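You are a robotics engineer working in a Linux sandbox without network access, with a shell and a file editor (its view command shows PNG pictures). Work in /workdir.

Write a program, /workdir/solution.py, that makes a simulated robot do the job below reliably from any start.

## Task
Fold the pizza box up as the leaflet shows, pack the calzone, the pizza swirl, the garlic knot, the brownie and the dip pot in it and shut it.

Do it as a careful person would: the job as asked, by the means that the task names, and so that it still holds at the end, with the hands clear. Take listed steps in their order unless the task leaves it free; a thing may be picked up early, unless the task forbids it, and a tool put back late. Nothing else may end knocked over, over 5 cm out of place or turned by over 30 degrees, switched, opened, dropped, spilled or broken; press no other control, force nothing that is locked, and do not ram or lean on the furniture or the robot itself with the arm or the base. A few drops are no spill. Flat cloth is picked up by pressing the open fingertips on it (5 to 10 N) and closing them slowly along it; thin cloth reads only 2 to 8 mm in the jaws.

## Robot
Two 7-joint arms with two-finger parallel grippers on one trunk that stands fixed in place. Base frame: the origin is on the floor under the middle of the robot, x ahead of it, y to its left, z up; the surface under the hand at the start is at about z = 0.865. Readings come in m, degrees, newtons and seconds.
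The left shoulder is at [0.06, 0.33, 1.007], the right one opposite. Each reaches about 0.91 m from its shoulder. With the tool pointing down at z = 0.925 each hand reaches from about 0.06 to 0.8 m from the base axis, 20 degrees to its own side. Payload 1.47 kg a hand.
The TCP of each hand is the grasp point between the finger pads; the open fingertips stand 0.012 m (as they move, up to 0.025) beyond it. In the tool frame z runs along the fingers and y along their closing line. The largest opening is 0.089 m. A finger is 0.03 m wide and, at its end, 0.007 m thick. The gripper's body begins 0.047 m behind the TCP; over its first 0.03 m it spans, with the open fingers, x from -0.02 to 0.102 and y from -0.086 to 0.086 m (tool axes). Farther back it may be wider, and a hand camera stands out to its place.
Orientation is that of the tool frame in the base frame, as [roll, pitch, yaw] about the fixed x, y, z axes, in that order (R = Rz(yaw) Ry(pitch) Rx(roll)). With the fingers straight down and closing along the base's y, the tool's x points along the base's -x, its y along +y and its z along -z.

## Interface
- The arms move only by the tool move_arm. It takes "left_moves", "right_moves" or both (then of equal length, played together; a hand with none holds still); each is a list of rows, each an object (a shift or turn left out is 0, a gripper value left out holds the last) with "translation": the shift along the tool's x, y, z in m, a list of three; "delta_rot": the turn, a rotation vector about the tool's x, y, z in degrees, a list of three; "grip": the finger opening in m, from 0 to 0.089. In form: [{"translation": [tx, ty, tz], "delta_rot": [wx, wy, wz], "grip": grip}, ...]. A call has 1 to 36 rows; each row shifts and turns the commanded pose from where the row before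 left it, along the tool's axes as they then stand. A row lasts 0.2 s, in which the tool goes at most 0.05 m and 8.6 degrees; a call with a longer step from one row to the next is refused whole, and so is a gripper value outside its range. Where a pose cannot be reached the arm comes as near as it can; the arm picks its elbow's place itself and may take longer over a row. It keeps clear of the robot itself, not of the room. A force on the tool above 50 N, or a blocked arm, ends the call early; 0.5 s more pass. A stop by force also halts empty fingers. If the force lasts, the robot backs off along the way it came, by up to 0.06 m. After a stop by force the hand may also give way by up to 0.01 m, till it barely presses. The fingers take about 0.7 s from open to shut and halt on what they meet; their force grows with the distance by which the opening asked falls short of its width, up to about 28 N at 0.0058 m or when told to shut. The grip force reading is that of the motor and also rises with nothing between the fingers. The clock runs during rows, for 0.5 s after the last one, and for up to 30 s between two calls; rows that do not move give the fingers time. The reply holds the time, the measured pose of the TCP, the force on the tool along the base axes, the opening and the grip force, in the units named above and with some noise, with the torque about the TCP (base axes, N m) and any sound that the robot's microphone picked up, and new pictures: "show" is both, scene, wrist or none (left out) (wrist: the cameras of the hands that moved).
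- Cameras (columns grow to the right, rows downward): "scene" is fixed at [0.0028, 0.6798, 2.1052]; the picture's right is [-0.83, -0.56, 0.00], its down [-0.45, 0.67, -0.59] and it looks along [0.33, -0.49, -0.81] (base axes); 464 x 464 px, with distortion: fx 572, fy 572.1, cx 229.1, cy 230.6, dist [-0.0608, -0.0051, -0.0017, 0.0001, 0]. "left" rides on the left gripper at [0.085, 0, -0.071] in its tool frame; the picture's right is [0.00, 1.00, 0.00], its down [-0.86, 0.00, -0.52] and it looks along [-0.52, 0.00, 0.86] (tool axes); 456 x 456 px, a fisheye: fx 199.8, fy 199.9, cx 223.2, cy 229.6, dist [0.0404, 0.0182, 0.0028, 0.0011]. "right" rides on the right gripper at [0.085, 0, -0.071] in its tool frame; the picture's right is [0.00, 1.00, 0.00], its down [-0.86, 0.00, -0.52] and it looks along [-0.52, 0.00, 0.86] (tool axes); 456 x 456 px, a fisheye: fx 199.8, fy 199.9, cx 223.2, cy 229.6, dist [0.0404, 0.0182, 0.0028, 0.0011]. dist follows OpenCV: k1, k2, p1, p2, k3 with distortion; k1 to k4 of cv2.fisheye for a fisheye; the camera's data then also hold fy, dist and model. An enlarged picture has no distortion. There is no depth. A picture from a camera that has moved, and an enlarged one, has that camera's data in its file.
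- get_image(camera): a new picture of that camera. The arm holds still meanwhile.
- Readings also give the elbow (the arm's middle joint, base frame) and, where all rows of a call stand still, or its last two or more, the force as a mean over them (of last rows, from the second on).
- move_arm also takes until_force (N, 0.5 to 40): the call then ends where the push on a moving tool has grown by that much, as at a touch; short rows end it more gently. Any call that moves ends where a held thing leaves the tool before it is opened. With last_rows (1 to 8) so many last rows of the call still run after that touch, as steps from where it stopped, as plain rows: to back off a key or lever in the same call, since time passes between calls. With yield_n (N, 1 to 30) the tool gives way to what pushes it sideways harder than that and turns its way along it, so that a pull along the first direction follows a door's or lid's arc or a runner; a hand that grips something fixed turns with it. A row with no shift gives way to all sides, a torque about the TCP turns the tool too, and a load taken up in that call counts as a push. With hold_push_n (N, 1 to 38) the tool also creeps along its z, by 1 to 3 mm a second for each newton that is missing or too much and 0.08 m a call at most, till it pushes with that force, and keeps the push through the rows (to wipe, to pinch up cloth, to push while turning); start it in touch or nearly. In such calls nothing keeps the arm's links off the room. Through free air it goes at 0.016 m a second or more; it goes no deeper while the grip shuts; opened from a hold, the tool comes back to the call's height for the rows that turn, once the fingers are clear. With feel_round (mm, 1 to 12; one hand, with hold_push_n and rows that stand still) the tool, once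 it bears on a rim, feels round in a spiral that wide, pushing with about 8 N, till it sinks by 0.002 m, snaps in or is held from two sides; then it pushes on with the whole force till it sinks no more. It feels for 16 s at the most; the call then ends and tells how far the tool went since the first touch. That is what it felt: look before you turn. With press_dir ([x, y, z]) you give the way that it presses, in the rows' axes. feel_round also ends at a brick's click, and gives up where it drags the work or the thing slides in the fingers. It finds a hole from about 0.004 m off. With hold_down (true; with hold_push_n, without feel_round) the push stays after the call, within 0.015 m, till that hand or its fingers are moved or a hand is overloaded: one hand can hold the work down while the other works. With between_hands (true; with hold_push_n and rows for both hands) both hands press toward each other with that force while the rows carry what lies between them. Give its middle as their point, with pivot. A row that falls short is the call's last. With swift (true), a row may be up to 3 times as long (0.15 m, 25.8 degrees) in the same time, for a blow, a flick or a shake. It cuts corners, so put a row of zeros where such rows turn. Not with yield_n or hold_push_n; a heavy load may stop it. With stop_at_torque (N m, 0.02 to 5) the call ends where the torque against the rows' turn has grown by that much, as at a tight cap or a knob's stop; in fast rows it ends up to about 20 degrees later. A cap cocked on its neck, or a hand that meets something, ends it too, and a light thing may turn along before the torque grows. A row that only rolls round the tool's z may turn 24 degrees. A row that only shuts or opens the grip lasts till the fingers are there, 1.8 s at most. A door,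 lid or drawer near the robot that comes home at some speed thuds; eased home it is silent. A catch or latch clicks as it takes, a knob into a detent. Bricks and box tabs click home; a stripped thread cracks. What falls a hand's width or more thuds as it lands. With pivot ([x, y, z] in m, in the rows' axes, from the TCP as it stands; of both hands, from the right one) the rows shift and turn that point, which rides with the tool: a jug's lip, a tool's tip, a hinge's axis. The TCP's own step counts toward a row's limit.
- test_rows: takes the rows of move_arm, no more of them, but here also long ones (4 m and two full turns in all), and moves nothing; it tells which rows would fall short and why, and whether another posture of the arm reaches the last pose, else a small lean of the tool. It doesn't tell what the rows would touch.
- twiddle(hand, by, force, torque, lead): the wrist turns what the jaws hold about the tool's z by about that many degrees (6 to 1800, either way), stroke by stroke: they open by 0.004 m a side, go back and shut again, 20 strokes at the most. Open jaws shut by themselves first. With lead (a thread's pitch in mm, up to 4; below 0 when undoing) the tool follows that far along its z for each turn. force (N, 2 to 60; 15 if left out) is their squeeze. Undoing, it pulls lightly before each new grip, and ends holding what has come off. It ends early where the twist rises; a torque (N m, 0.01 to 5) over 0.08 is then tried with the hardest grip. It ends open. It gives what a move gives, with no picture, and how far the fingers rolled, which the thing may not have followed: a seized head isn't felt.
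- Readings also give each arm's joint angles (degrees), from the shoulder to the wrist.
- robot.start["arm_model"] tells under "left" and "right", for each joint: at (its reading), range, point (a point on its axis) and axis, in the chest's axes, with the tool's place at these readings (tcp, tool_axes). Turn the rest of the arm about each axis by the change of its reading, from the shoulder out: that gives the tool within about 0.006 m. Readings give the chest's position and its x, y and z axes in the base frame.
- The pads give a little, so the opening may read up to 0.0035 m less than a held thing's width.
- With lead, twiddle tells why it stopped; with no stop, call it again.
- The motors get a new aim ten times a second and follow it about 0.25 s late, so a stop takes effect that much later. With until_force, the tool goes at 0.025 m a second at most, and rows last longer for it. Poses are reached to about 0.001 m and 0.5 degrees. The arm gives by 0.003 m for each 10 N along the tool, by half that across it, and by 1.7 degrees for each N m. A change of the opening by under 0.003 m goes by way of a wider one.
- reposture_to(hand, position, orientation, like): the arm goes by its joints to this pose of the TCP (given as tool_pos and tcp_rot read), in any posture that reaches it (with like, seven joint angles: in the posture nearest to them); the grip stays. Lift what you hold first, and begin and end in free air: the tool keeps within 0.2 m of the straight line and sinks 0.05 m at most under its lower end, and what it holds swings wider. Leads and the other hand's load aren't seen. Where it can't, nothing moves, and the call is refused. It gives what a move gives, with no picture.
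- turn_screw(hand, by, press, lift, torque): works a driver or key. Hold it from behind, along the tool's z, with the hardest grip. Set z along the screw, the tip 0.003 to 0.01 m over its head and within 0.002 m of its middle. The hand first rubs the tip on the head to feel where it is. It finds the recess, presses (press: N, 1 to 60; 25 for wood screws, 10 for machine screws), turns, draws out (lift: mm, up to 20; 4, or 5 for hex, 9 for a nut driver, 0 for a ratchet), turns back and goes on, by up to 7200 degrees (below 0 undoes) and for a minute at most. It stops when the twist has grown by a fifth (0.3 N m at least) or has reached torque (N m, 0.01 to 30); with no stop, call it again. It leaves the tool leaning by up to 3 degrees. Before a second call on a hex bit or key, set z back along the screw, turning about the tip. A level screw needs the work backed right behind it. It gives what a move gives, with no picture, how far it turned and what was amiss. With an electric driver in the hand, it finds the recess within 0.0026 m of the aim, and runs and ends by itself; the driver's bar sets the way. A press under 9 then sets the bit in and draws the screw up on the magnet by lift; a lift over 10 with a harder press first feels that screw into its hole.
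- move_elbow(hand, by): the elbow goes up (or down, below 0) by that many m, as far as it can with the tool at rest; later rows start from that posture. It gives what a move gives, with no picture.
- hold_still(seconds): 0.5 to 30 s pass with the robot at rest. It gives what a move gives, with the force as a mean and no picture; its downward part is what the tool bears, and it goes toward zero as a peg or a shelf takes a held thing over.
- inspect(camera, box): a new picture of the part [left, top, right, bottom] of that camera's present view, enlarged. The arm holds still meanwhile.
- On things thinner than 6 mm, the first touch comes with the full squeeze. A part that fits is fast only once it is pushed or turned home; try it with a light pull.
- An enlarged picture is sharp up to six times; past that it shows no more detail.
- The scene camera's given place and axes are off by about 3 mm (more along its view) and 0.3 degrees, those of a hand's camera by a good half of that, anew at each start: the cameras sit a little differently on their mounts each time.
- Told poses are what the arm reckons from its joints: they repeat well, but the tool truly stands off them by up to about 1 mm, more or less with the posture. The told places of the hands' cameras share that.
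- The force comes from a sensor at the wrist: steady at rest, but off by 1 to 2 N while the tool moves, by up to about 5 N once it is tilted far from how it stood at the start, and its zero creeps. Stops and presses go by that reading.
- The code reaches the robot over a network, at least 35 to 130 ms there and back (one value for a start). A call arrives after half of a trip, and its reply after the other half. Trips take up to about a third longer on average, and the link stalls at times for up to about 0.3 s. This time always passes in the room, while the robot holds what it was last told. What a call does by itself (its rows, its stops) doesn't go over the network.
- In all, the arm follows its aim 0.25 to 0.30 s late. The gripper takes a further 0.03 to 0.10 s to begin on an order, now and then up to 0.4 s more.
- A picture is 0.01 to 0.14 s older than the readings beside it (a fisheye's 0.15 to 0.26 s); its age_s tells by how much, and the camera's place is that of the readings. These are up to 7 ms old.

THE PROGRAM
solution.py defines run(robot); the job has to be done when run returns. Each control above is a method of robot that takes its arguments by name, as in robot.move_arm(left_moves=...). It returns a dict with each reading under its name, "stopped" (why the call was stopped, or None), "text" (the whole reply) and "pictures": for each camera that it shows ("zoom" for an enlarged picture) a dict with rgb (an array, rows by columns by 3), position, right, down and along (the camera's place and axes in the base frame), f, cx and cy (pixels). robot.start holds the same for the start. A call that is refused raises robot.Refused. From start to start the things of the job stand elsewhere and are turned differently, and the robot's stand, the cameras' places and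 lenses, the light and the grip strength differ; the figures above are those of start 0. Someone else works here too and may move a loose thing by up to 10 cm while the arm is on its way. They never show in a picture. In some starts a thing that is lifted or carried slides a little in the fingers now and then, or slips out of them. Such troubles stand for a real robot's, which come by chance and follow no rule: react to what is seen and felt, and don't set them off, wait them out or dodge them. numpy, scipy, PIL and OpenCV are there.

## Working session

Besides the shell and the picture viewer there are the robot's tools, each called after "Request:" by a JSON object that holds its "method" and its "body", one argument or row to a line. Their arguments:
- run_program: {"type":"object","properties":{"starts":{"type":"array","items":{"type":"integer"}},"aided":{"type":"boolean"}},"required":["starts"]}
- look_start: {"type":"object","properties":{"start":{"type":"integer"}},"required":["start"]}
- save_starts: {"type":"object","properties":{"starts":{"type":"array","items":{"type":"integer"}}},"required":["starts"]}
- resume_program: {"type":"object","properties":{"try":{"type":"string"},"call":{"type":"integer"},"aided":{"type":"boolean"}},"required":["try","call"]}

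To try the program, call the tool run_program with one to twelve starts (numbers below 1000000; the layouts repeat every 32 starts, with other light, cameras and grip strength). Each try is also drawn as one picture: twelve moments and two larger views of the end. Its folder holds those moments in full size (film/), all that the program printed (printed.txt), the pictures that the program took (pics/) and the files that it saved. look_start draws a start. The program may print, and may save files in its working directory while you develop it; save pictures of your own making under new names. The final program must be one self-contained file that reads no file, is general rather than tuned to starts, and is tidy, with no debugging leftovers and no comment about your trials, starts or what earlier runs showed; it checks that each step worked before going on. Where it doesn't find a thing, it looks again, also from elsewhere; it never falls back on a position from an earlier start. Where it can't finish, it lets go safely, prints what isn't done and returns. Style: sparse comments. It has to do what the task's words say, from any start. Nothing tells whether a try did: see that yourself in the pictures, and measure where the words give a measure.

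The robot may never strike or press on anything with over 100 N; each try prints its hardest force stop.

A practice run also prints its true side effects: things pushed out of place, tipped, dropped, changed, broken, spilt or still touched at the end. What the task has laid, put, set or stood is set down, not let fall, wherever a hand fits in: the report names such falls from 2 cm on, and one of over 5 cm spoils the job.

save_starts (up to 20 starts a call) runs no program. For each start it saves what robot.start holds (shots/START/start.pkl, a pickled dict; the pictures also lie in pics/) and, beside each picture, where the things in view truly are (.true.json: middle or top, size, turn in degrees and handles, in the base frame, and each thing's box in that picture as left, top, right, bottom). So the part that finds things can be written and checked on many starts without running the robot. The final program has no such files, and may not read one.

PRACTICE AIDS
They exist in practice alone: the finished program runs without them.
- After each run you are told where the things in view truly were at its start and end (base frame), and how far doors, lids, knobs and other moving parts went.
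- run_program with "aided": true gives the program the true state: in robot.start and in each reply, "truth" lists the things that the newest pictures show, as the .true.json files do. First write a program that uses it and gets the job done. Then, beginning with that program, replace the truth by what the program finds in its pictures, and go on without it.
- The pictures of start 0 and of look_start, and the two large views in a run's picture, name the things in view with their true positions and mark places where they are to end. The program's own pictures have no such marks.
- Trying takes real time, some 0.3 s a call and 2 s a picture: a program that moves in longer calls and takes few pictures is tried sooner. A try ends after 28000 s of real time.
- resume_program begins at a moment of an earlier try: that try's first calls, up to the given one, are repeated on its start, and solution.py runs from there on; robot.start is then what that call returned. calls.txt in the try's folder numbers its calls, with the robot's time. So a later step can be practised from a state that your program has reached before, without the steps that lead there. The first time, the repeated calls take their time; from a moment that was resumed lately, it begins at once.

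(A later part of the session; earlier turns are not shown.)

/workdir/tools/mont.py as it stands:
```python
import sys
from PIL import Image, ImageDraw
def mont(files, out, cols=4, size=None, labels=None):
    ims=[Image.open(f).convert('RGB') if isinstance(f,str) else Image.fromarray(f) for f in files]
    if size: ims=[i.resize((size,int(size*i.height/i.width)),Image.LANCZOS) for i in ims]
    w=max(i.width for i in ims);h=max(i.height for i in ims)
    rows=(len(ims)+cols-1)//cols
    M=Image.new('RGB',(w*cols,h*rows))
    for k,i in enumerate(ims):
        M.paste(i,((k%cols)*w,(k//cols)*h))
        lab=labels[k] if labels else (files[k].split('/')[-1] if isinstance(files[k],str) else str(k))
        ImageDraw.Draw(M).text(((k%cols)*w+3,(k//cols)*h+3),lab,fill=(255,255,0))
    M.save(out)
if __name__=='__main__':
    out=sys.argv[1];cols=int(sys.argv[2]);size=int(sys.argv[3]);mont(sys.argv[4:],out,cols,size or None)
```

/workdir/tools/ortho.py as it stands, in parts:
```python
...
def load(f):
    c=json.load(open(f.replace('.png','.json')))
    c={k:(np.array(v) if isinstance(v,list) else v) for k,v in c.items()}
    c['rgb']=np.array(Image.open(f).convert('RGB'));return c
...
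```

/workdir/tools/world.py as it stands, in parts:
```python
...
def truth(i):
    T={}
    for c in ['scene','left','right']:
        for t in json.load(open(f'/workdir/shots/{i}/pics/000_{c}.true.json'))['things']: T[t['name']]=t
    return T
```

```bash
cd /workdir; cat dev/lib0.py; cat dev/e1.py; ls runs
```

```text
import numpy as np, cv2, pickle, time
from scipy.spatial.transform import Rotation as Rot
np.set_printoptions(precision=4, suppress=True, linewidth=200)
def A(*v): return np.array(v, float)
def unit(v): v=np.asarray(v,float); return v/np.linalg.norm(v)
def rot(axis, deg): return Rot.from_rotvec(unit(axis)*np.radians(deg)).as_matrix()
X,Y,Z=np.eye(3)
DOWN=np.diag([-1.,1,-1])
def tool(z, x):
    z=unit(z); x=unit(np.asarray(x,float)-z*np.dot(x,z)); return np.column_stack([x,np.cross(z,x),z])
class Bot:
    def __init__(s, robot):
        s.r=robot; s.last=robot.start; s.cmd={}
        for h in('left','right'): s.sync(h)
        s.t0=time.time()
    def pose(s,h):
        return np.array(s.last[h+'_tool_pos']), Rot.from_euler('xyz',s.last[h+'_tcp_rot'],degrees=True).as_matrix()
    def sync(s,h): s.cmd[h]=s.pose(h)
    def force(s,h): return np.array(s.last[h+'_force'])
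    def rows(s,h,way,step,turn):
        p,R=s.cmd[h]; out=[]
        for w in way:
            q=p if w[0] is None else np.asarray(w[0],float); Q=R if w[1] is None else w[1]
            g=w[2] if len(w)>2 else None
            rv=Rot.from_matrix(R.T@Q).as_rotvec()
            n=max(1,int(np.ceil(np.linalg.norm(q-p)/step-1e-6)),int(np.ceil(np.degrees(np.linalg.norm(rv))/turn-1e-6)))
            if len(w)>3: n=max(n,w[3])
            d=(q-p)/n; dR=Rot.from_rotvec(rv/n).as_matrix()
            for i in range(n):
                row={'translation':(R.T@d).tolist(),'delta_rot':np.degrees(rv/n).tolist()}
                if g is not None: row['grip']=float(g)
                p=p+d; R=R@dR; out.append((row,p,R))
        return out
    def move(s,left=None,right=None,step=.04,turn=8,log=True,resync=True,**kw):
        if resync:
            for h,w in(('left',left),('right',right)):
                if w: s.sync(h)
        P={h:s.rows(h,w,step,turn) for h,w in(('left',left),('right',right)) if w}
        n=max(len(v) for v in P.values())
        for h,v in P.items():
            v+= [({},v[-1][1],v[-1][2])]*(n-len(v))
        show=kw.pop('show',None)
        for i in range(0,n,36):
            a={h+'_moves':[e[0] for e in v[i:i+36]] for h,v in P.items()}
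            if show and i+36>=n: a['show']=show
            s.last=s.r.move_arm(**a,**kw)
            for h,v in P.items(): s.cmd[h]=v[i:i+36][-1][1:]
            if s.last['stopped']: break
        if log:
            for h in P:
                p,R=s.pose(h)
                print(f"#{s.r._n} t{s.last['time_s']} {h} p{p} err{((p-s.cmd[h][0])*1000).round(1)} ang{np.degrees(Rot.from_matrix(R.T@s.cmd[h][1]).magnitude()):.1f} F{s.last[h+'_force']} gap{s.last[h+'_finger_gap']} gf{s.last[h+'_finger_force']} J{np.round(s.last[h+'_joint angles']).astype(int).tolist()}", (s.last['stopped'] or '')[:75], extra(s.last))
        return s.last
    def pic(s,cam): 
        r=s.r.get_image(camera=cam); s.truth=r.get('truth'); return r['pictures'][cam]
    def zoom(s,cam,box):
        r=s.r.inspect(camera=cam,box=[int(v) for v in box]); s.truth=r.get('truth'); return r['pictures']['zoom']
def extra(r):
    return ' | '.join(l for l in r['text'].split('\n') if not l.startswith(('left_','right_','chest','time_s')))
def project(c,P):
    P=np.atleast_2d(P)-c['position']
    x,y,z=P@c['right'],P@c['down'],P@c['along']
    if c.get('model')=='fisheye':
        r=np.hypot(x,y)+1e-12; t=np.arctan2(r,z); k=c['dist']
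        s=t*(1+k[0]*t**2+k[1]*t**4+k[2]*t**6+k[3]*t**8)/r; u,v=x*s,y*s
    else:
        u,v=x/z,y/z
        if 'dist' in c:
            k1,k2,p1,p2,k3=c['dist']; q=u*u+v*v; s=1+k1*q+k2*q*q+k3*q**3
            u,v=u*s+2*p1*u*v+p2*(q+2*u*u), v*s+p1*(q+2*v*v)+2*p2*u*v
    return np.column_stack([c['f']*u+c['cx'],c.get('fy',c['f'])*v+c['cy']])
def boxframe(truth):
    T={t['name']:t for t in truth}
    c=np.array(T['pizza box']['centre']); d=c-np.array(T['pizza box inner wall']['centre'])
    a=np.arctan2(d[1],d[0]); c[2]=T['pizza box']['foot_top_z'][0]
    return c,rot(Z,np.degrees(a))
def angles(truth):
    return ' '.join(f"{t['name'][10:]}={t['now']:.0f}" for t in truth if 'now' in t and t['name'].startswith('pizza'))+' '+str([(t['centre'],t['yaw'],t['tilt']) for t in truth if t['name']=='pizza box'])
def tipz(g): return .012+np.sqrt(.055**2-(g/2-.009)**2)-.04204
def mm(*v): return np.array(v,float)/1000
class Dev(Bot):
    def __init__(s,robot,frame=None):
        super().__init__(robot)
        s.c,s.B=frame or boxframe(robot.start['truth'])
    def at(s,P,R,g=0,off=None,n=1):
        "finger point off (tool frame, from the tips' middle) at box point P (mm)"
        R=s.B@R; o=A(0,0,tipz(g))+(0 if off is None else mm(*off))
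        return (s.c+s.B@mm(*P)-R@o,R,g,n)
    def where(s,h,off=(0,0,0)):
        p,R=s.pose(h); return (s.B.T@(p+R@(A(0,0,tipz(s.last[h+'_finger_gap']))+mm(*off))-s.c)*1000).round(1)
    def ang(s,tag=''):
        print('   ',tag,angles(s.last.get('truth') or []))
def extra(r):
    return ' | '.join(l for l in r['text'].split('\n') if not l.startswith(('left_','right_','chest','time_s','left joints allow','right joints allow','hardest press','stops so far')))
def extra(r):
    t=[l for l in r['text'].split('\n') if not l.startswith(('left_','right_','chest','time_s','left joints allow','right joints allow','hardest press','stops so far','stopped in'))]
    return ' | '.join(t)
def now(b,*names):
    T={t['name'][10:]:t for t in b.last.get('truth') or [] if t['name'].startswith('pizza box')}
    return ' '.join(f"{n}={T[n]['now']:.1f}" if n in T else n+'=?' for n in names)+(f" box{T['']['centre']} y{T['']['yaw']} t{T['']['tilt']}" if '' in T else '')
def hold(b,h,N=15,n=5):
    p,R=b.pose(h)
    b.last=b.r.move_arm(**{h+'_moves':[{}]*n},hold_push_n=N,hold_down=True,press_dir=(R.T@-Z).tolist())
    print('hold',h,b.where(h),b.last[h+'_force'],extra(b.last))
def run(robot):
    b=Dev(robot,(A(.29,.06,.865),np.eye(3)))
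    b.move(right=[b.at((0,-200,150),rot(Z,-90)@DOWN,0)],left=[(A(.35,.4,1.15),DOWN)],log=False)
    out=[]
    for name,R,g,ss in (('back',rot(Z,-90)@DOWN,0,(2,6,12,20,30,40,48)),('narrow',rot(Z,-180)@DOWN,0,(2,6,20,36,48))):
        b.move(right=[b.at((-70,-40,60),R,g)],log=False)
        for s in ss:
            b.move(right=[b.at((-50,-40,-s),R,g)],log=False)
            b.move(right=[b.at((20,-40,-s),R,g)],until_force=3,step=.005,log=False)
            out.append((name,s,b.where('right')));b.move(right=[b.at((-50,-40,-s),R,g)],log=False)
        b.move(right=[b.at((-70,-40,60),R,g)],log=False)
    R=rot(Z,-90)@DOWN;g=.089
    b.move(right=[b.at((-30,-40,60),R,g,n=5)],log=False)
    R=rot(Y,-30)@R
    for s in (2,6,12):
        b.move(right=[b.at((-20,-40,30),R,g,(0,44.5,0))],log=False)
    for o in out:print(o)
    print(b.where('right',(0,44.5,0)),b.where('right',(0,-44.5,0)))
003_start0
004_start0
005_start0
006_start0
007_start0
008_start0
009_start0
010_start0
011_start0
012_start0
013_start0
```

View /workdir/start0/pics/000_scene.png

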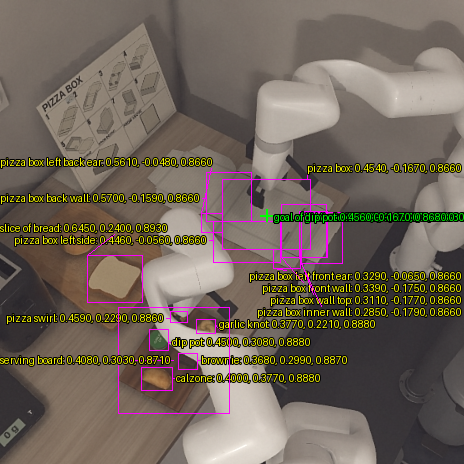

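```bash
cd /workdir; ls view tools dev runs/003_start0/pics | head -120; python3 - <<'E'
import json,glob
t=json.load(open(sorted(glob.glob('shots/0/pics/*scene.true.json'))[0]))
for e in (t if isinstance(t,list) else t.get('things',t)):
    print(e)
E
```

```text
dev:
e1.py
lib0.py

runs/003_start0/pics:
000_left.json
000_left.png
000_right.json
000_right.png
000_scene.json
000_scene.png
001_zoom.json
001_zoom.png
002_zoom.json
002_zoom.png
003_zoom.json
003_zoom.png
004_zoom.json
004_zoom.png
005_zoom.json
005_zoom.png
006_zoom.json
006_zoom.png
007_zoom.json
007_zoom.png
008_zoom.json
008_zoom.png
009_zoom.json
009_zoom.png

tools:
mont.py
ortho.py
world.py

view:
a.png
b.png
blank.png
{'name': 'pizza box', 'centre': [0.454, -0.167, 0.866], 'size': [0.173, 0.183, 0.003], 'yaw': -86.0, 'tilt': 0, 'foot_top_z': [0.865, 0.868], 'box': [222, 179, 310, 249]}
{'name': 'calzone', 'centre': [0.4, 0.377, 0.888], 'size': [0.07, 0.041, 0.022], 'yaw': 11.0, 'tilt': 0, 'foot_top_z': [0.877, 0.899], 'box': [141, 367, 172, 390]}
{'name': 'pizza box inside', 'top': [0.456, -0.167, 0.868], 'size': [0.146, 0.146], 'yaw': -86.0}
{'name': 'pizza swirl', 'centre': [0.459, 0.229, 0.886], 'size': [0.048, 0.048, 0.019], 'yaw': -79.0, 'tilt': 0, 'foot_top_z': [0.877, 0.896], 'box': [170, 311, 187, 322]}
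{'name': 'garlic knot', 'centre': [0.377, 0.221, 0.888], 'size': [0.043, 0.043, 0.022], 'yaw': -79.0, 'tilt': 0, 'foot_top_z': [0.877, 0.898], 'box': [196, 319, 215, 333]}
{'name': 'brownie', 'centre': [0.368, 0.299, 0.887], 'size': [0.042, 0.042, 0.02], 'yaw': -79.0, 'tilt': 0, 'foot_top_z': [0.877, 0.897], 'box': [178, 353, 197, 369]}
{'name': 'dip pot', 'centre': [0.45, 0.308, 0.888], 'size': [0.047, 0.047, 0.022], 'yaw': -79.0, 'tilt': 0, 'foot_top_z': [0.877, 0.899], 'box': [149, 329, 168, 350]}
{'name': 'serving board', 'centre': [0.408, 0.303, 0.871], 'size': [0.24, 0.16, 0.012], 'yaw': -83.0, 'tilt': 0, 'foot_top_z': [0.865, 0.877], 'box': [118, 307, 229, 413]}
{'name': 'pizza box left side', 'centre': [0.446, -0.056, 0.866], 'moves': 'turns', 'axis': [1.0, 0.07, 0.0], 'pivot': [0.448, -0.08, 0.866], 'now': 0.0, 'shut_open': [90.0, 0.0], 'box': [213, 221, 280, 262]}
{'name': 'pizza box left front ear', 'centre': [0.329, -0.065, 0.866], 'handles': [[0.307, -0.076, 0.866]], 'moves': 'turns', 'axis': [-0.07, 1.0, 0.0], 'pivot': [0.358, -0.062, 0.866], 'now': -0.0, 'shut_open': [90.0, 0.0], 'box': [273, 249, 300, 268]}
{'name': 'pizza box front wall', 'centre': [0.339, -0.175, 0.866], 'moves': 'turns', 'axis': [-0.07, 1.0, 0.0], 'pivot': [0.363, -0.173, 0.866], 'now': -0.0, 'shut_open': [90.0, 0.0], 'box': [281, 204, 326, 257]}
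{'name': 'pizza box wall top', 'centre': [0.311, -0.177, 0.866], 'moves': 'turns', 'axis': [-0.07, 1.0, 0.0], 'pivot': [0.315, -0.177, 0.866], 'now': -0.0, 'shut_open': [90.0, 0.0], 'box': [299, 211, 327, 257]}
{'name': 'pizza box inner wall', 'centre': [0.285, -0.179, 0.866], 'handles': [[0.269, -0.18, 0.866]], 'moves': 'turns', 'axis': [-0.07, 1.0, 0.0], 'pivot': [0.308, -0.177, 0.866], 'now': -0.0, 'shut_open': [90.0, 0.0], 'box': [301, 212, 342, 263]}
{'name': 'pizza box left back ear', 'centre': [0.561, -0.048, 0.866], 'handles': [[0.583, -0.057, 0.866]], 'moves': 'turns', 'axis': [0.07, -1.0, 0.0], 'pivot': [0.534, -0.05, 0.866], 'now': 0.0, 'shut_open': [90.0, 0.0], 'box': [201, 213, 222, 232]}
{'name': 'pizza box back wall', 'centre': [0.57, -0.159, 0.866], 'moves': 'turns', 'axis': [0.07, -1.0, 0.0], 'pivot': [0.546, -0.16, 0.866], 'now': -0.0, 'shut_open': [90.0, 0.0], 'box': [206, 172, 251, 221]}
{'name': 'slice of bread', 'centre': [0.645, 0.24, 0.893], 'size': [0.111, 0.115, 0.013], 'yaw': -80.0, 'tilt': 0, 'foot_top_z': [0.887, 0.9], 'box': [87, 255, 142, 302]}
```

```bash
cd /workdir; python3 tools/mont.py view/a.png 3 500 runs/003_start0/pics/00[1-9]_zoom.png; python3 - <<'E'
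import json,glob
seen={}
for f in sorted(glob.glob('shots/*/pics/*.true.json')):
    t=json.load(open(f))
    for e in (t if isinstance(t,list) else t.get('things',t)):
        if e['name'] not in seen: seen[e['name']]=(f,e)
for k,v in seen.items():
    if k.startswith('pizza box'): print(v[0][6:9],v[1])
print(list(seen))
E
```

```text
0/p {'name': 'pizza box', 'centre': [0.454, -0.167, 0.866], 'size': [0.173, 0.183, 0.003], 'yaw': -86.0, 'tilt': 0, 'foot_top_z': [0.865, 0.868], 'box': [-3, 177, 76, 260]}
0/p {'name': 'pizza box inside', 'top': [0.456, -0.167, 0.868], 'size': [0.146, 0.146], 'yaw': -86.0}
0/p {'name': 'pizza box left side', 'centre': [0.446, -0.056, 0.866], 'moves': 'turns', 'axis': [1.0, 0.07, 0.0], 'pivot': [0.448, -0.08, 0.866], 'now': 0.0, 'shut_open': [90.0, 0.0], 'box': [38, 174, 90, 256]}
0/p {'name': 'pizza box left front ear', 'centre': [0.329, -0.065, 0.866], 'handles': [[0.307, -0.076, 0.866]], 'moves': 'turns', 'axis': [-0.07, 1.0, 0.0], 'pivot': [0.358, -0.062, 0.866], 'now': -0.0, 'shut_open': [90.0, 0.0], 'box': [27, 146, 60, 186]}
0/p {'name': 'pizza box front wall', 'centre': [0.339, -0.175, 0.866], 'moves': 'turns', 'axis': [-0.07, 1.0, 0.0], 'pivot': [0.363, -0.173, 0.866], 'now': -0.0, 'shut_open': [90.0, 0.0], 'box': [-13, 156, 44, 196]}
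0/p {'name': 'pizza box wall top', 'centre': [0.311, -0.177, 0.866], 'moves': 'turns', 'axis': [-0.07, 1.0, 0.0], 'pivot': [0.315, -0.177, 0.866], 'now': -0.0, 'shut_open': [90.0, 0.0], 'box': [-12, 155, 31, 176]}
0/p {'name': 'pizza box inner wall', 'centre': [0.285, -0.179, 0.866], 'handles': [[0.269, -0.18, 0.866]], 'moves': 'turns', 'axis': [-0.07, 1.0, 0.0], 'pivot': [0.308, -0.177, 0.866], 'now': -0.0, 'shut_open': [90.0, 0.0], 'box': [-21, 128, 35, 175]}
0/p {'name': 'pizza box left back ear', 'centre': [0.561, -0.048, 0.866], 'handles': [[0.583, -0.057, 0.866]], 'moves': 'turns', 'axis': [0.07, -1.0, 0.0], 'pivot': [0.534, -0.05, 0.866], 'now': 0.0, 'shut_open': [90.0, 0.0], 'box': [74, 254, 94, 273]}
0/p {'name': 'pizza box back wall', 'centre': [0.57, -0.159, 0.866], 'moves': 'turns', 'axis': [0.07, -1.0, 0.0], 'pivot': [0.546, -0.16, 0.866], 'now': -0.0, 'shut_open': [90.0, 0.0], 'box': [30, 253, 82, 274]}
1/p {'name': 'pizza box right side', 'centre': [0.514, -0.215, 0.866], 'moves': 'turns', 'axis': [-0.99, -0.15, 0.0], 'pivot': [0.51, -0.191, 0.866], 'now': 0.0, 'shut_open': [90.0, 0.0], 'box': [47, 216, 87, 271]}
1/p {'name': 'pizza box right front ear', 'centre': [0.397, -0.232, 0.866], 'handles': [[0.374, -0.231, 0.866]], 'moves': 'turns', 'axis': [-0.15, 0.99, 0.0], 'pivot': [0.427, -0.228, 0.866], 'now': -0.0, 'shut_open': [90.0, 0.0], 'box': [39, 196, 58, 220]}
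19/ {'name': 'pizza box right back ear', 'centre': [0.578, -0.225, 0.866], 'handles': [[0.599, -0.223, 0.866]], 'moves': 'turns', 'axis': [-0.11, -0.99, 0.0], 'pivot': [0.551, -0.223, 0.866], 'now': 0.0, 'shut_open': [90.0, 0.0], 'box': [72, 249, 88, 265]}
7/p {'name': 'pizza box left lid wing', 'centre': [0.544, 0.044, 0.866], 'handles': [[0.547, 0.061, 0.866]], 'moves': 'turns', 'axis': [0.86, 0.52, 0.0], 'pivot': [0.551, 0.026, 0.866], 'now': 0.0, 'shut_open': [90.0, 0.0], 'box': [105, 213, 151, 258]}
['pizza box', 'calzone', 'pizza box inside', 'pizza swirl', 'garlic knot', 'brownie', 'dip pot', 'serving board', 'pizza box left side', 'pizza box left front ear', 'pizza box front wall', 'pizza box wall top', 'pizza box inner wall', 'pizza box left back ear', 'pizza box back wall', 'slice of bread', 'pizza box right side', 'pizza box right front ear', 'pizza box right back ear', 'toaster browning dial', 'pizza box left lid wing']
```

View /workdir/view/a.png

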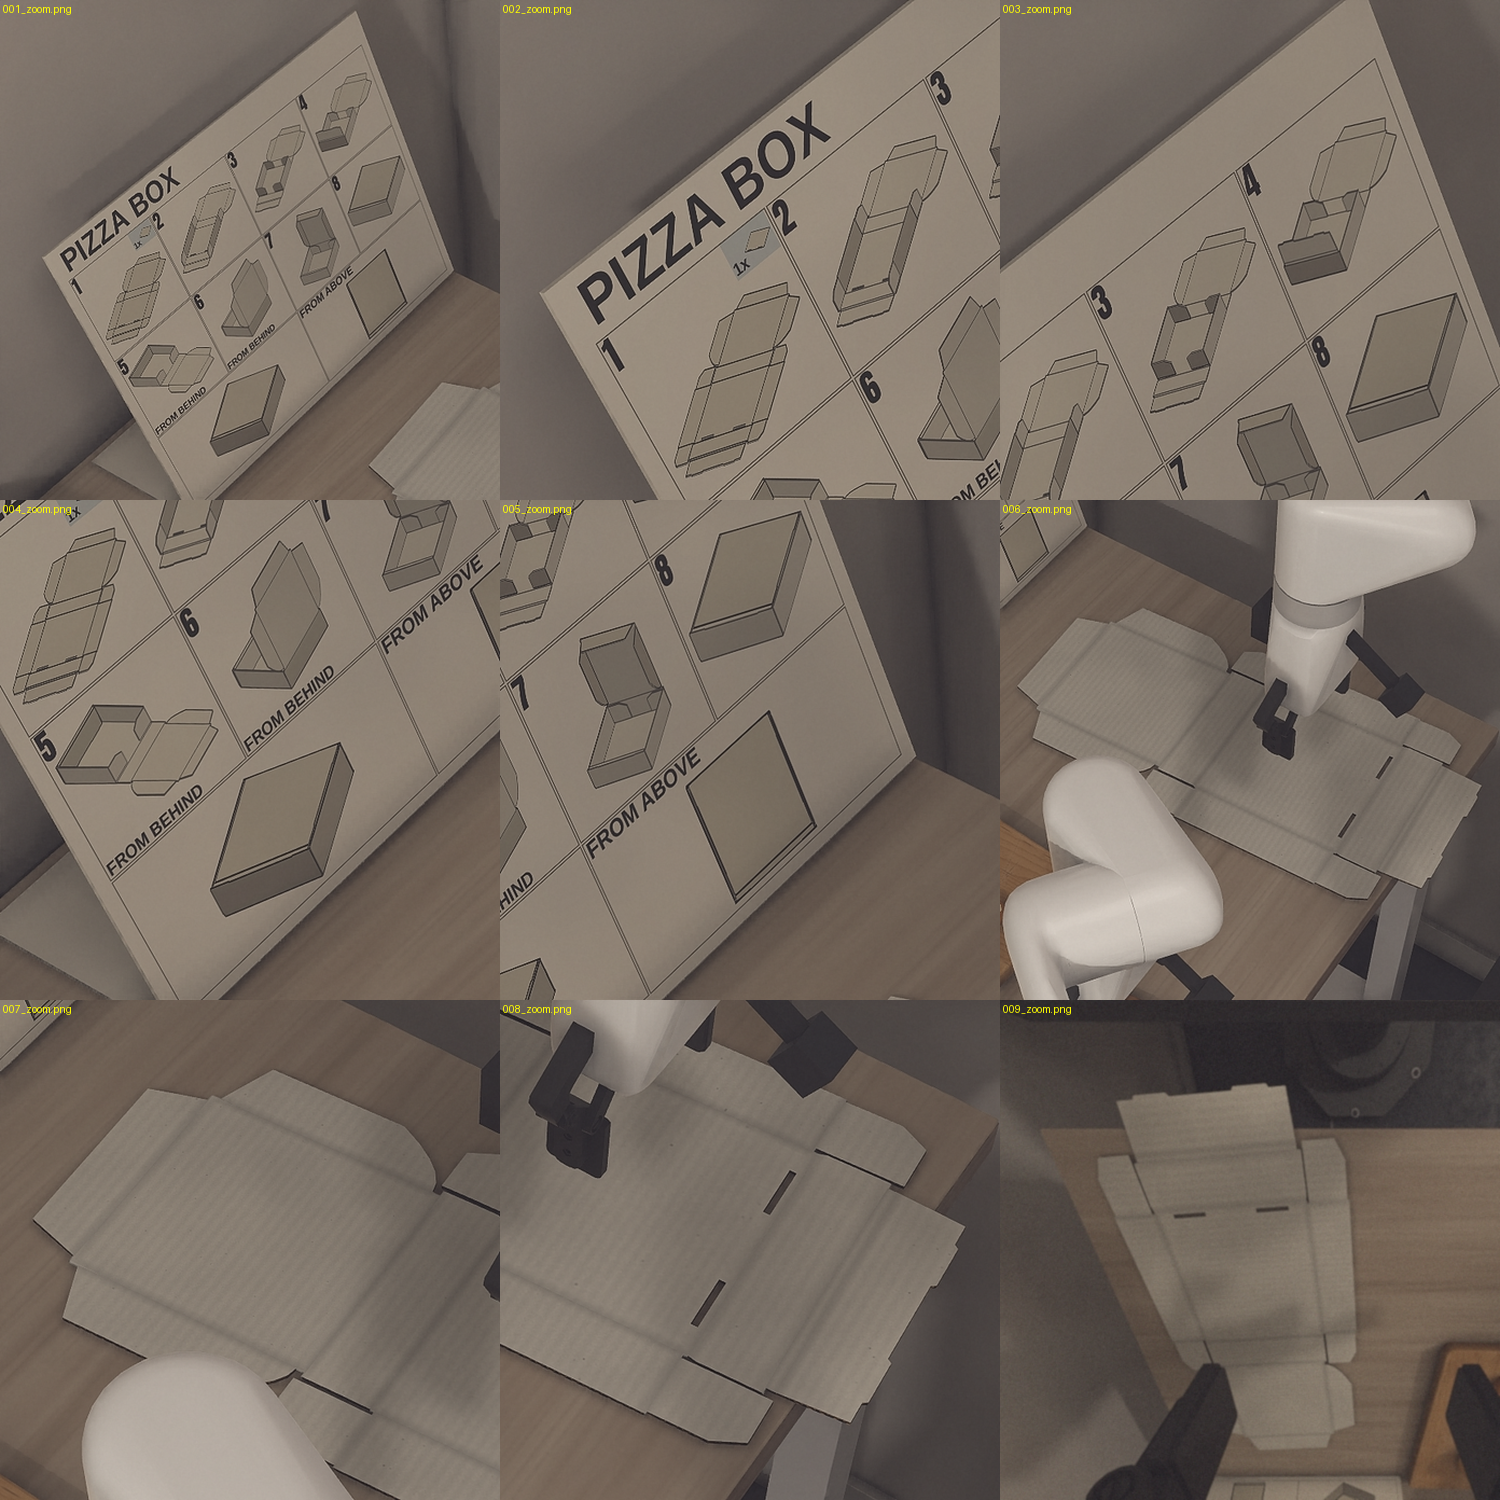

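View /workdir/view/blank.png

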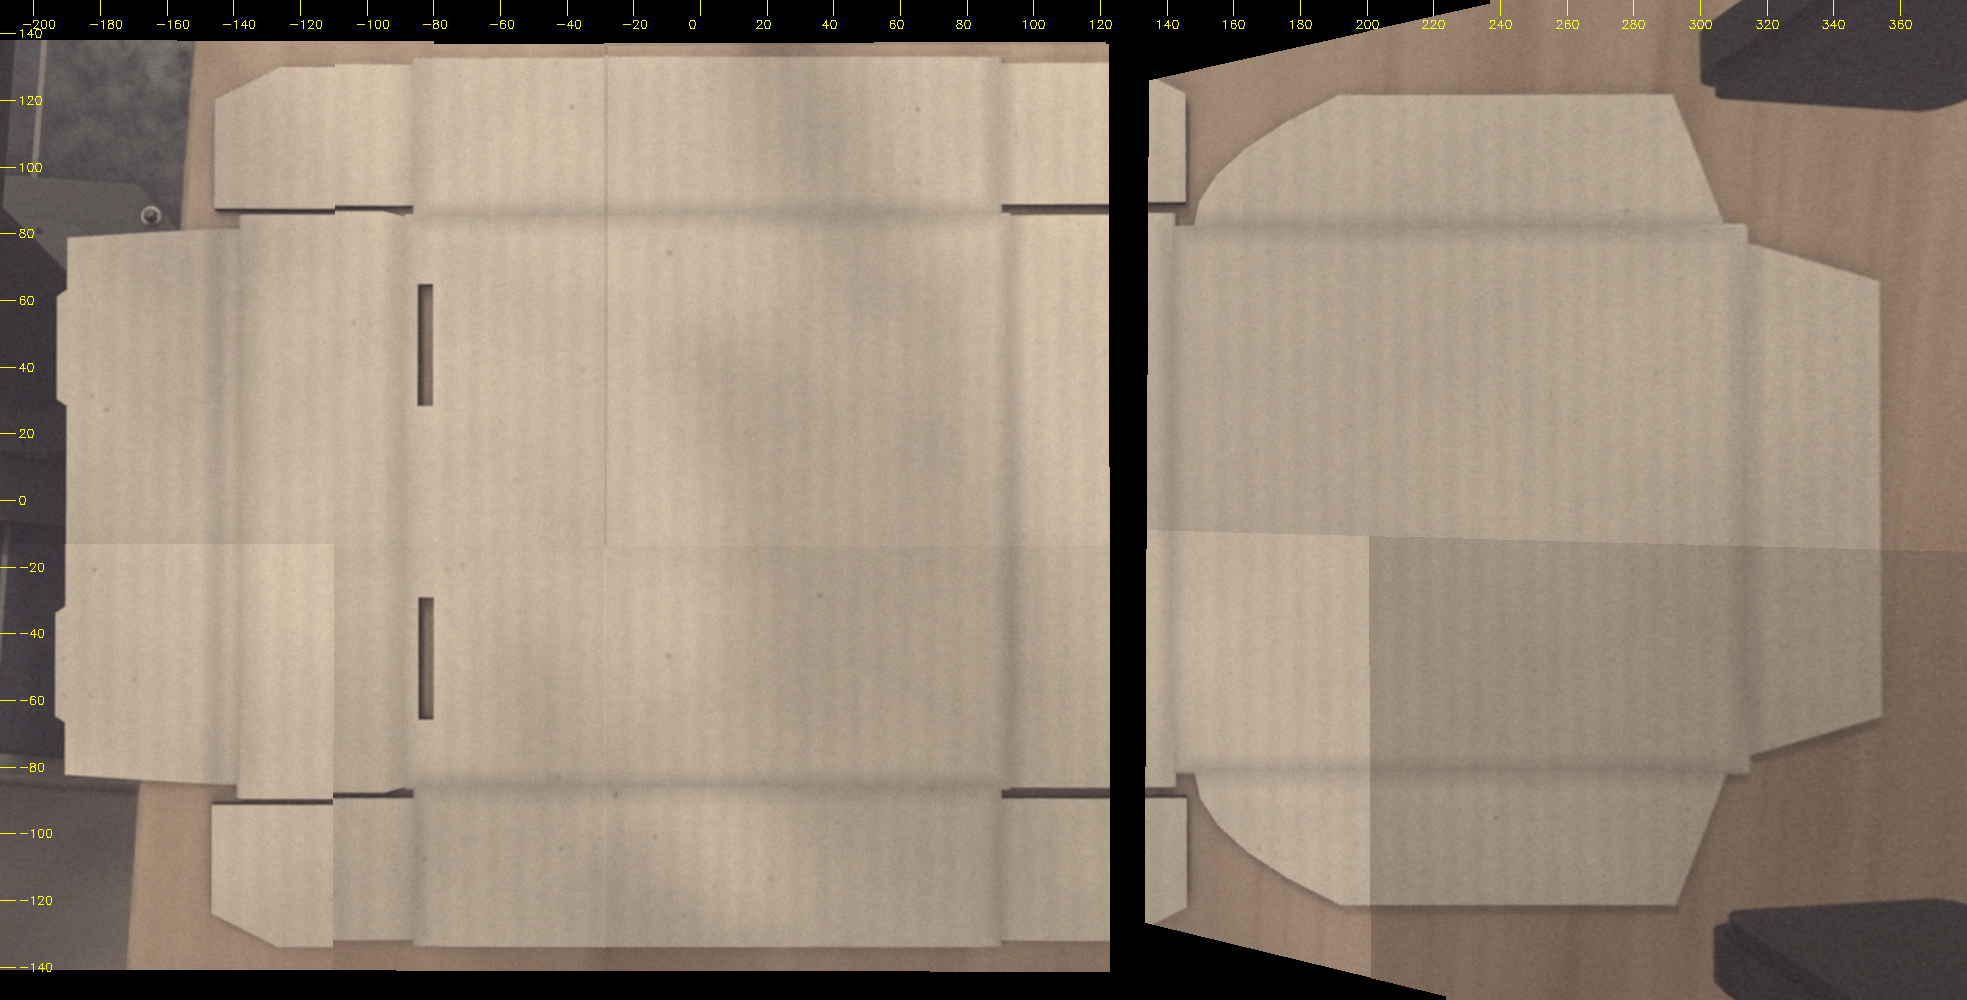

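```bash
cd /workdir; cat tools/world.py tools/ortho.py; python3 - <<'E'
import sys; sys.path.insert(0,'tools')
from world import *
import numpy as np
for i in range(32):
    T=truth(i)
    b=T['pizza box']; s=T.get('serving board'); br=T.get('slice of bread')
    print(i,b['centre'][:2],b['yaw']+90,'board',s and (s['centre'][:2],s['yaw']),'bread',br and br['centre'][:2])
E
python3 - <<'E'
import pickle
s=pickle.load(open('/workdir/shots/0/start.pkl','rb'))
import pprint; pprint.pprint(s['arm_model'],width=200,compact=True)
E
```

```text
import sys,glob;sys.path.insert(0,'/workdir/tools')
from ortho import *
from mont import mont
def truth(i):
    T={}
    for c in ['scene','left','right']:
        for t in json.load(open(f'/workdir/shots/{i}/pics/000_{c}.true.json'))['things']: T[t['name']]=t
    return T
import sys,json,numpy as np,cv2
sys.path.insert(0,'/workdir/dev');sys.path.insert(0,'/workdir/tools')
from lib0 import *
from PIL import Image
def load(f):
    c=json.load(open(f.replace('.png','.json')))
    c={k:(np.array(v) if isinstance(v,list) else v) for k,v in c.items()}
    c['rgb']=np.array(Image.open(f).convert('RGB'));return c
def ortho(c,o,U,V,ur,vr,s):
    u,v=np.meshgrid(np.arange(ur[0],ur[1],s),np.arange(vr[0],vr[1],s))
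    P=o+u.reshape(-1,1)*U+v.reshape(-1,1)*V
    q=project(c,P).astype(np.float32).reshape(u.shape+(2,))
    return cv2.remap(c['rgb'],q[...,0],q[...,1],cv2.INTER_CUBIC)
0 [0.454, -0.167] 4.0 board ([0.408, 0.303], -83.0) bread [0.645, 0.24]
1 [0.497, -0.105] 9.0 board None bread None
2 [0.478, -0.191] 13.0 board ([0.364, 0.081], -81.0) bread None
3 [0.465, -0.267] 8.0 board ([0.422, 0.089], -100.0) bread [0.645, 0.14]
4 [0.513, -0.164] -17.0 board ([0.487, 0.171], 92.0) bread None
5 [0.434, -0.132] 13.0 board ([0.344, 0.193], -89.0) bread [0.595, 0.29]
6 [0.528, -0.212] 7.0 board ([0.404, 0.093], 93.0) bread None
7 [0.4, -0.161] 31.0 board ([0.39, 0.223], -92.0) bread None
8 [0.46, -0.071] 1.0 board ([0.358, 0.214], 73.0) bread [0.595, 0.24]
9 [0.507, -0.07] 8.0 board None bread None
10 [0.481, -0.191] -9.0 board ([0.377, 0.144], 104.0) bread [0.595, 0.19]
11 [0.474, -0.239] 24.0 board ([0.403, 0.053], -92.0) bread None
12 [0.551, -0.32] 15.0 board ([0.519, -0.002], -75.0) bread [0.745, 0.09]
13 [0.508, -0.215] 15.0 board ([0.472, 0.11], -85.0) bread None
14 [0.527, -0.24] 29.0 board ([0.467, 0.128], -95.0) bread None
15 [0.443, -0.168] -12.0 board ([0.426, 0.102], -98.0) bread None
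16 [0.509, -0.239] -24.0 board ([0.426, 0.067], -102.0) bread [0.645, 0.14]
17 [0.473, -0.182] 12.0 board ([0.485, 0.153], -99.0) bread None
18 [0.428, -0.23] 5.0 board ([0.363, 0.2], 113.0) bread None
19 [0.476, -0.103] -6.0 board None bread None
20 [0.366, -0.21] -9.0 board ([0.388, 0.063], 88.0) bread None
21 [0.558, -0.221] -6.0 board ([0.479, 0.203], -99.0) bread None
22 [0.443, -0.174] 6.0 board ([0.364, 0.096], -90.0) bread [0.595, 0.19]
23 [0.561, -0.266] -15.0 board ([0.518, 0.118], -72.0) bread None
24 [0.509, -0.15] 23.0 board ([0.438, 0.195], -95.0) bread [0.645, 0.24]
25 [0.523, -0.114] 17.0 board ([0.411, 0.157], -91.0) bread [0.645, 0.24]
26 [0.467, -0.222] -8.0 board ([0.372, 0.126], -77.0) bread [0.595, 0.14]
27 [0.48, -0.286] 23.0 board ([0.486, 0.029], 86.0) bread None
28 [0.569, -0.313] 29.0 board ([0.462, 0.011], -93.0) bread [0.695, 0.09]
29 [0.496, -0.224] -24.0 board ([0.465, 0.146], -99.0) bread None
30 [0.592, -0.263] -20.0 board ([0.565, 0.156], -110.0) bread None
31 [0.53, -0.027] 8.0 board ([0.427, 0.336], -101.0) bread None
{'left': {'at': [64.8, -42.75, -35.4, 123.09, -23.25, 93.62, -144.33],
          'axis': [[0.0, 0.0, -1.0], [0.9048, 0.4258, 0.0], [0.289, -0.6142, -0.7343], [0.5564, 0.732, -0.3932], [-0.8105, 0.5824, -0.0627], [0.5835, 0.8121, 0.0008], [-0.0001, -0.0009, 1.0]],
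          'point': [[0.06, 0.33, 0.0], [0.06, 0.33, 0.0], [-0.0247, 0.51, 0.2152], [0.0162, 0.4945, 0.2442], [0.308, 0.3224, 0.3368], [0.308, 0.3224, 0.3368], [0.3697, 0.2781, 0.2397]],
          'range': [[-175.0, 175.0], [-116.0, 118.0], [-175.0, 175.0], [-3.0, 181.0], [-175.0, 175.0], [-95.0, 178.0], [-175.0, 175.0]],
          'slides': [False, False, False, False, False, False, False],
          'tcp': [0.3697, 0.2783, 0.0899],
          'tool_axes': [[-1.0, 0.0005, -0.0001], [0.0005, 1.0, 0.0009], [0.0001, 0.0009, -1.0]]},
 'right': {'at': [36.71, -7.2, 3.68, 98.06, 0.45, 89.27, -139.69],
           'axis': [[0.0, 0.0, 1.0], [-0.5978, 0.8016, 0.0], [-0.1005, -0.0749, 0.9921], [-0.6476, 0.7619, -0.008], [0.762, 0.6474, -0.0152], [-0.6475, 0.762, -0.0002], [-0.0017, -0.0018, -1.0]],
           'point': [[0.06, -0.33, 0.0], [0.06, -0.33, 0.0], [0.0306, -0.352, 0.2907], [0.0702, -0.3182, 0.2973], [0.3317, -0.0952, 0.3695], [0.3317, -0.0952, 0.3695], [0.3894, -0.0461, 0.2723]],
           'range': [[-175.0, 175.0], [-116.0, 118.0], [-175.0, 175.0], [-3.0, 181.0], [-175.0, 175.0], [-95.0, 178.0], [-175.0, 175.0]],
           'slides': [False, False, False, False, False, False, False],
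           'tcp': [0.3892, -0.0464, 0.1225],
           'tool_axes': [[-1.0, -0.0008, 0.0017], [-0.0008, 1.0, -0.0018], [-0.0017, -0.0018, -1.0]]}}
```

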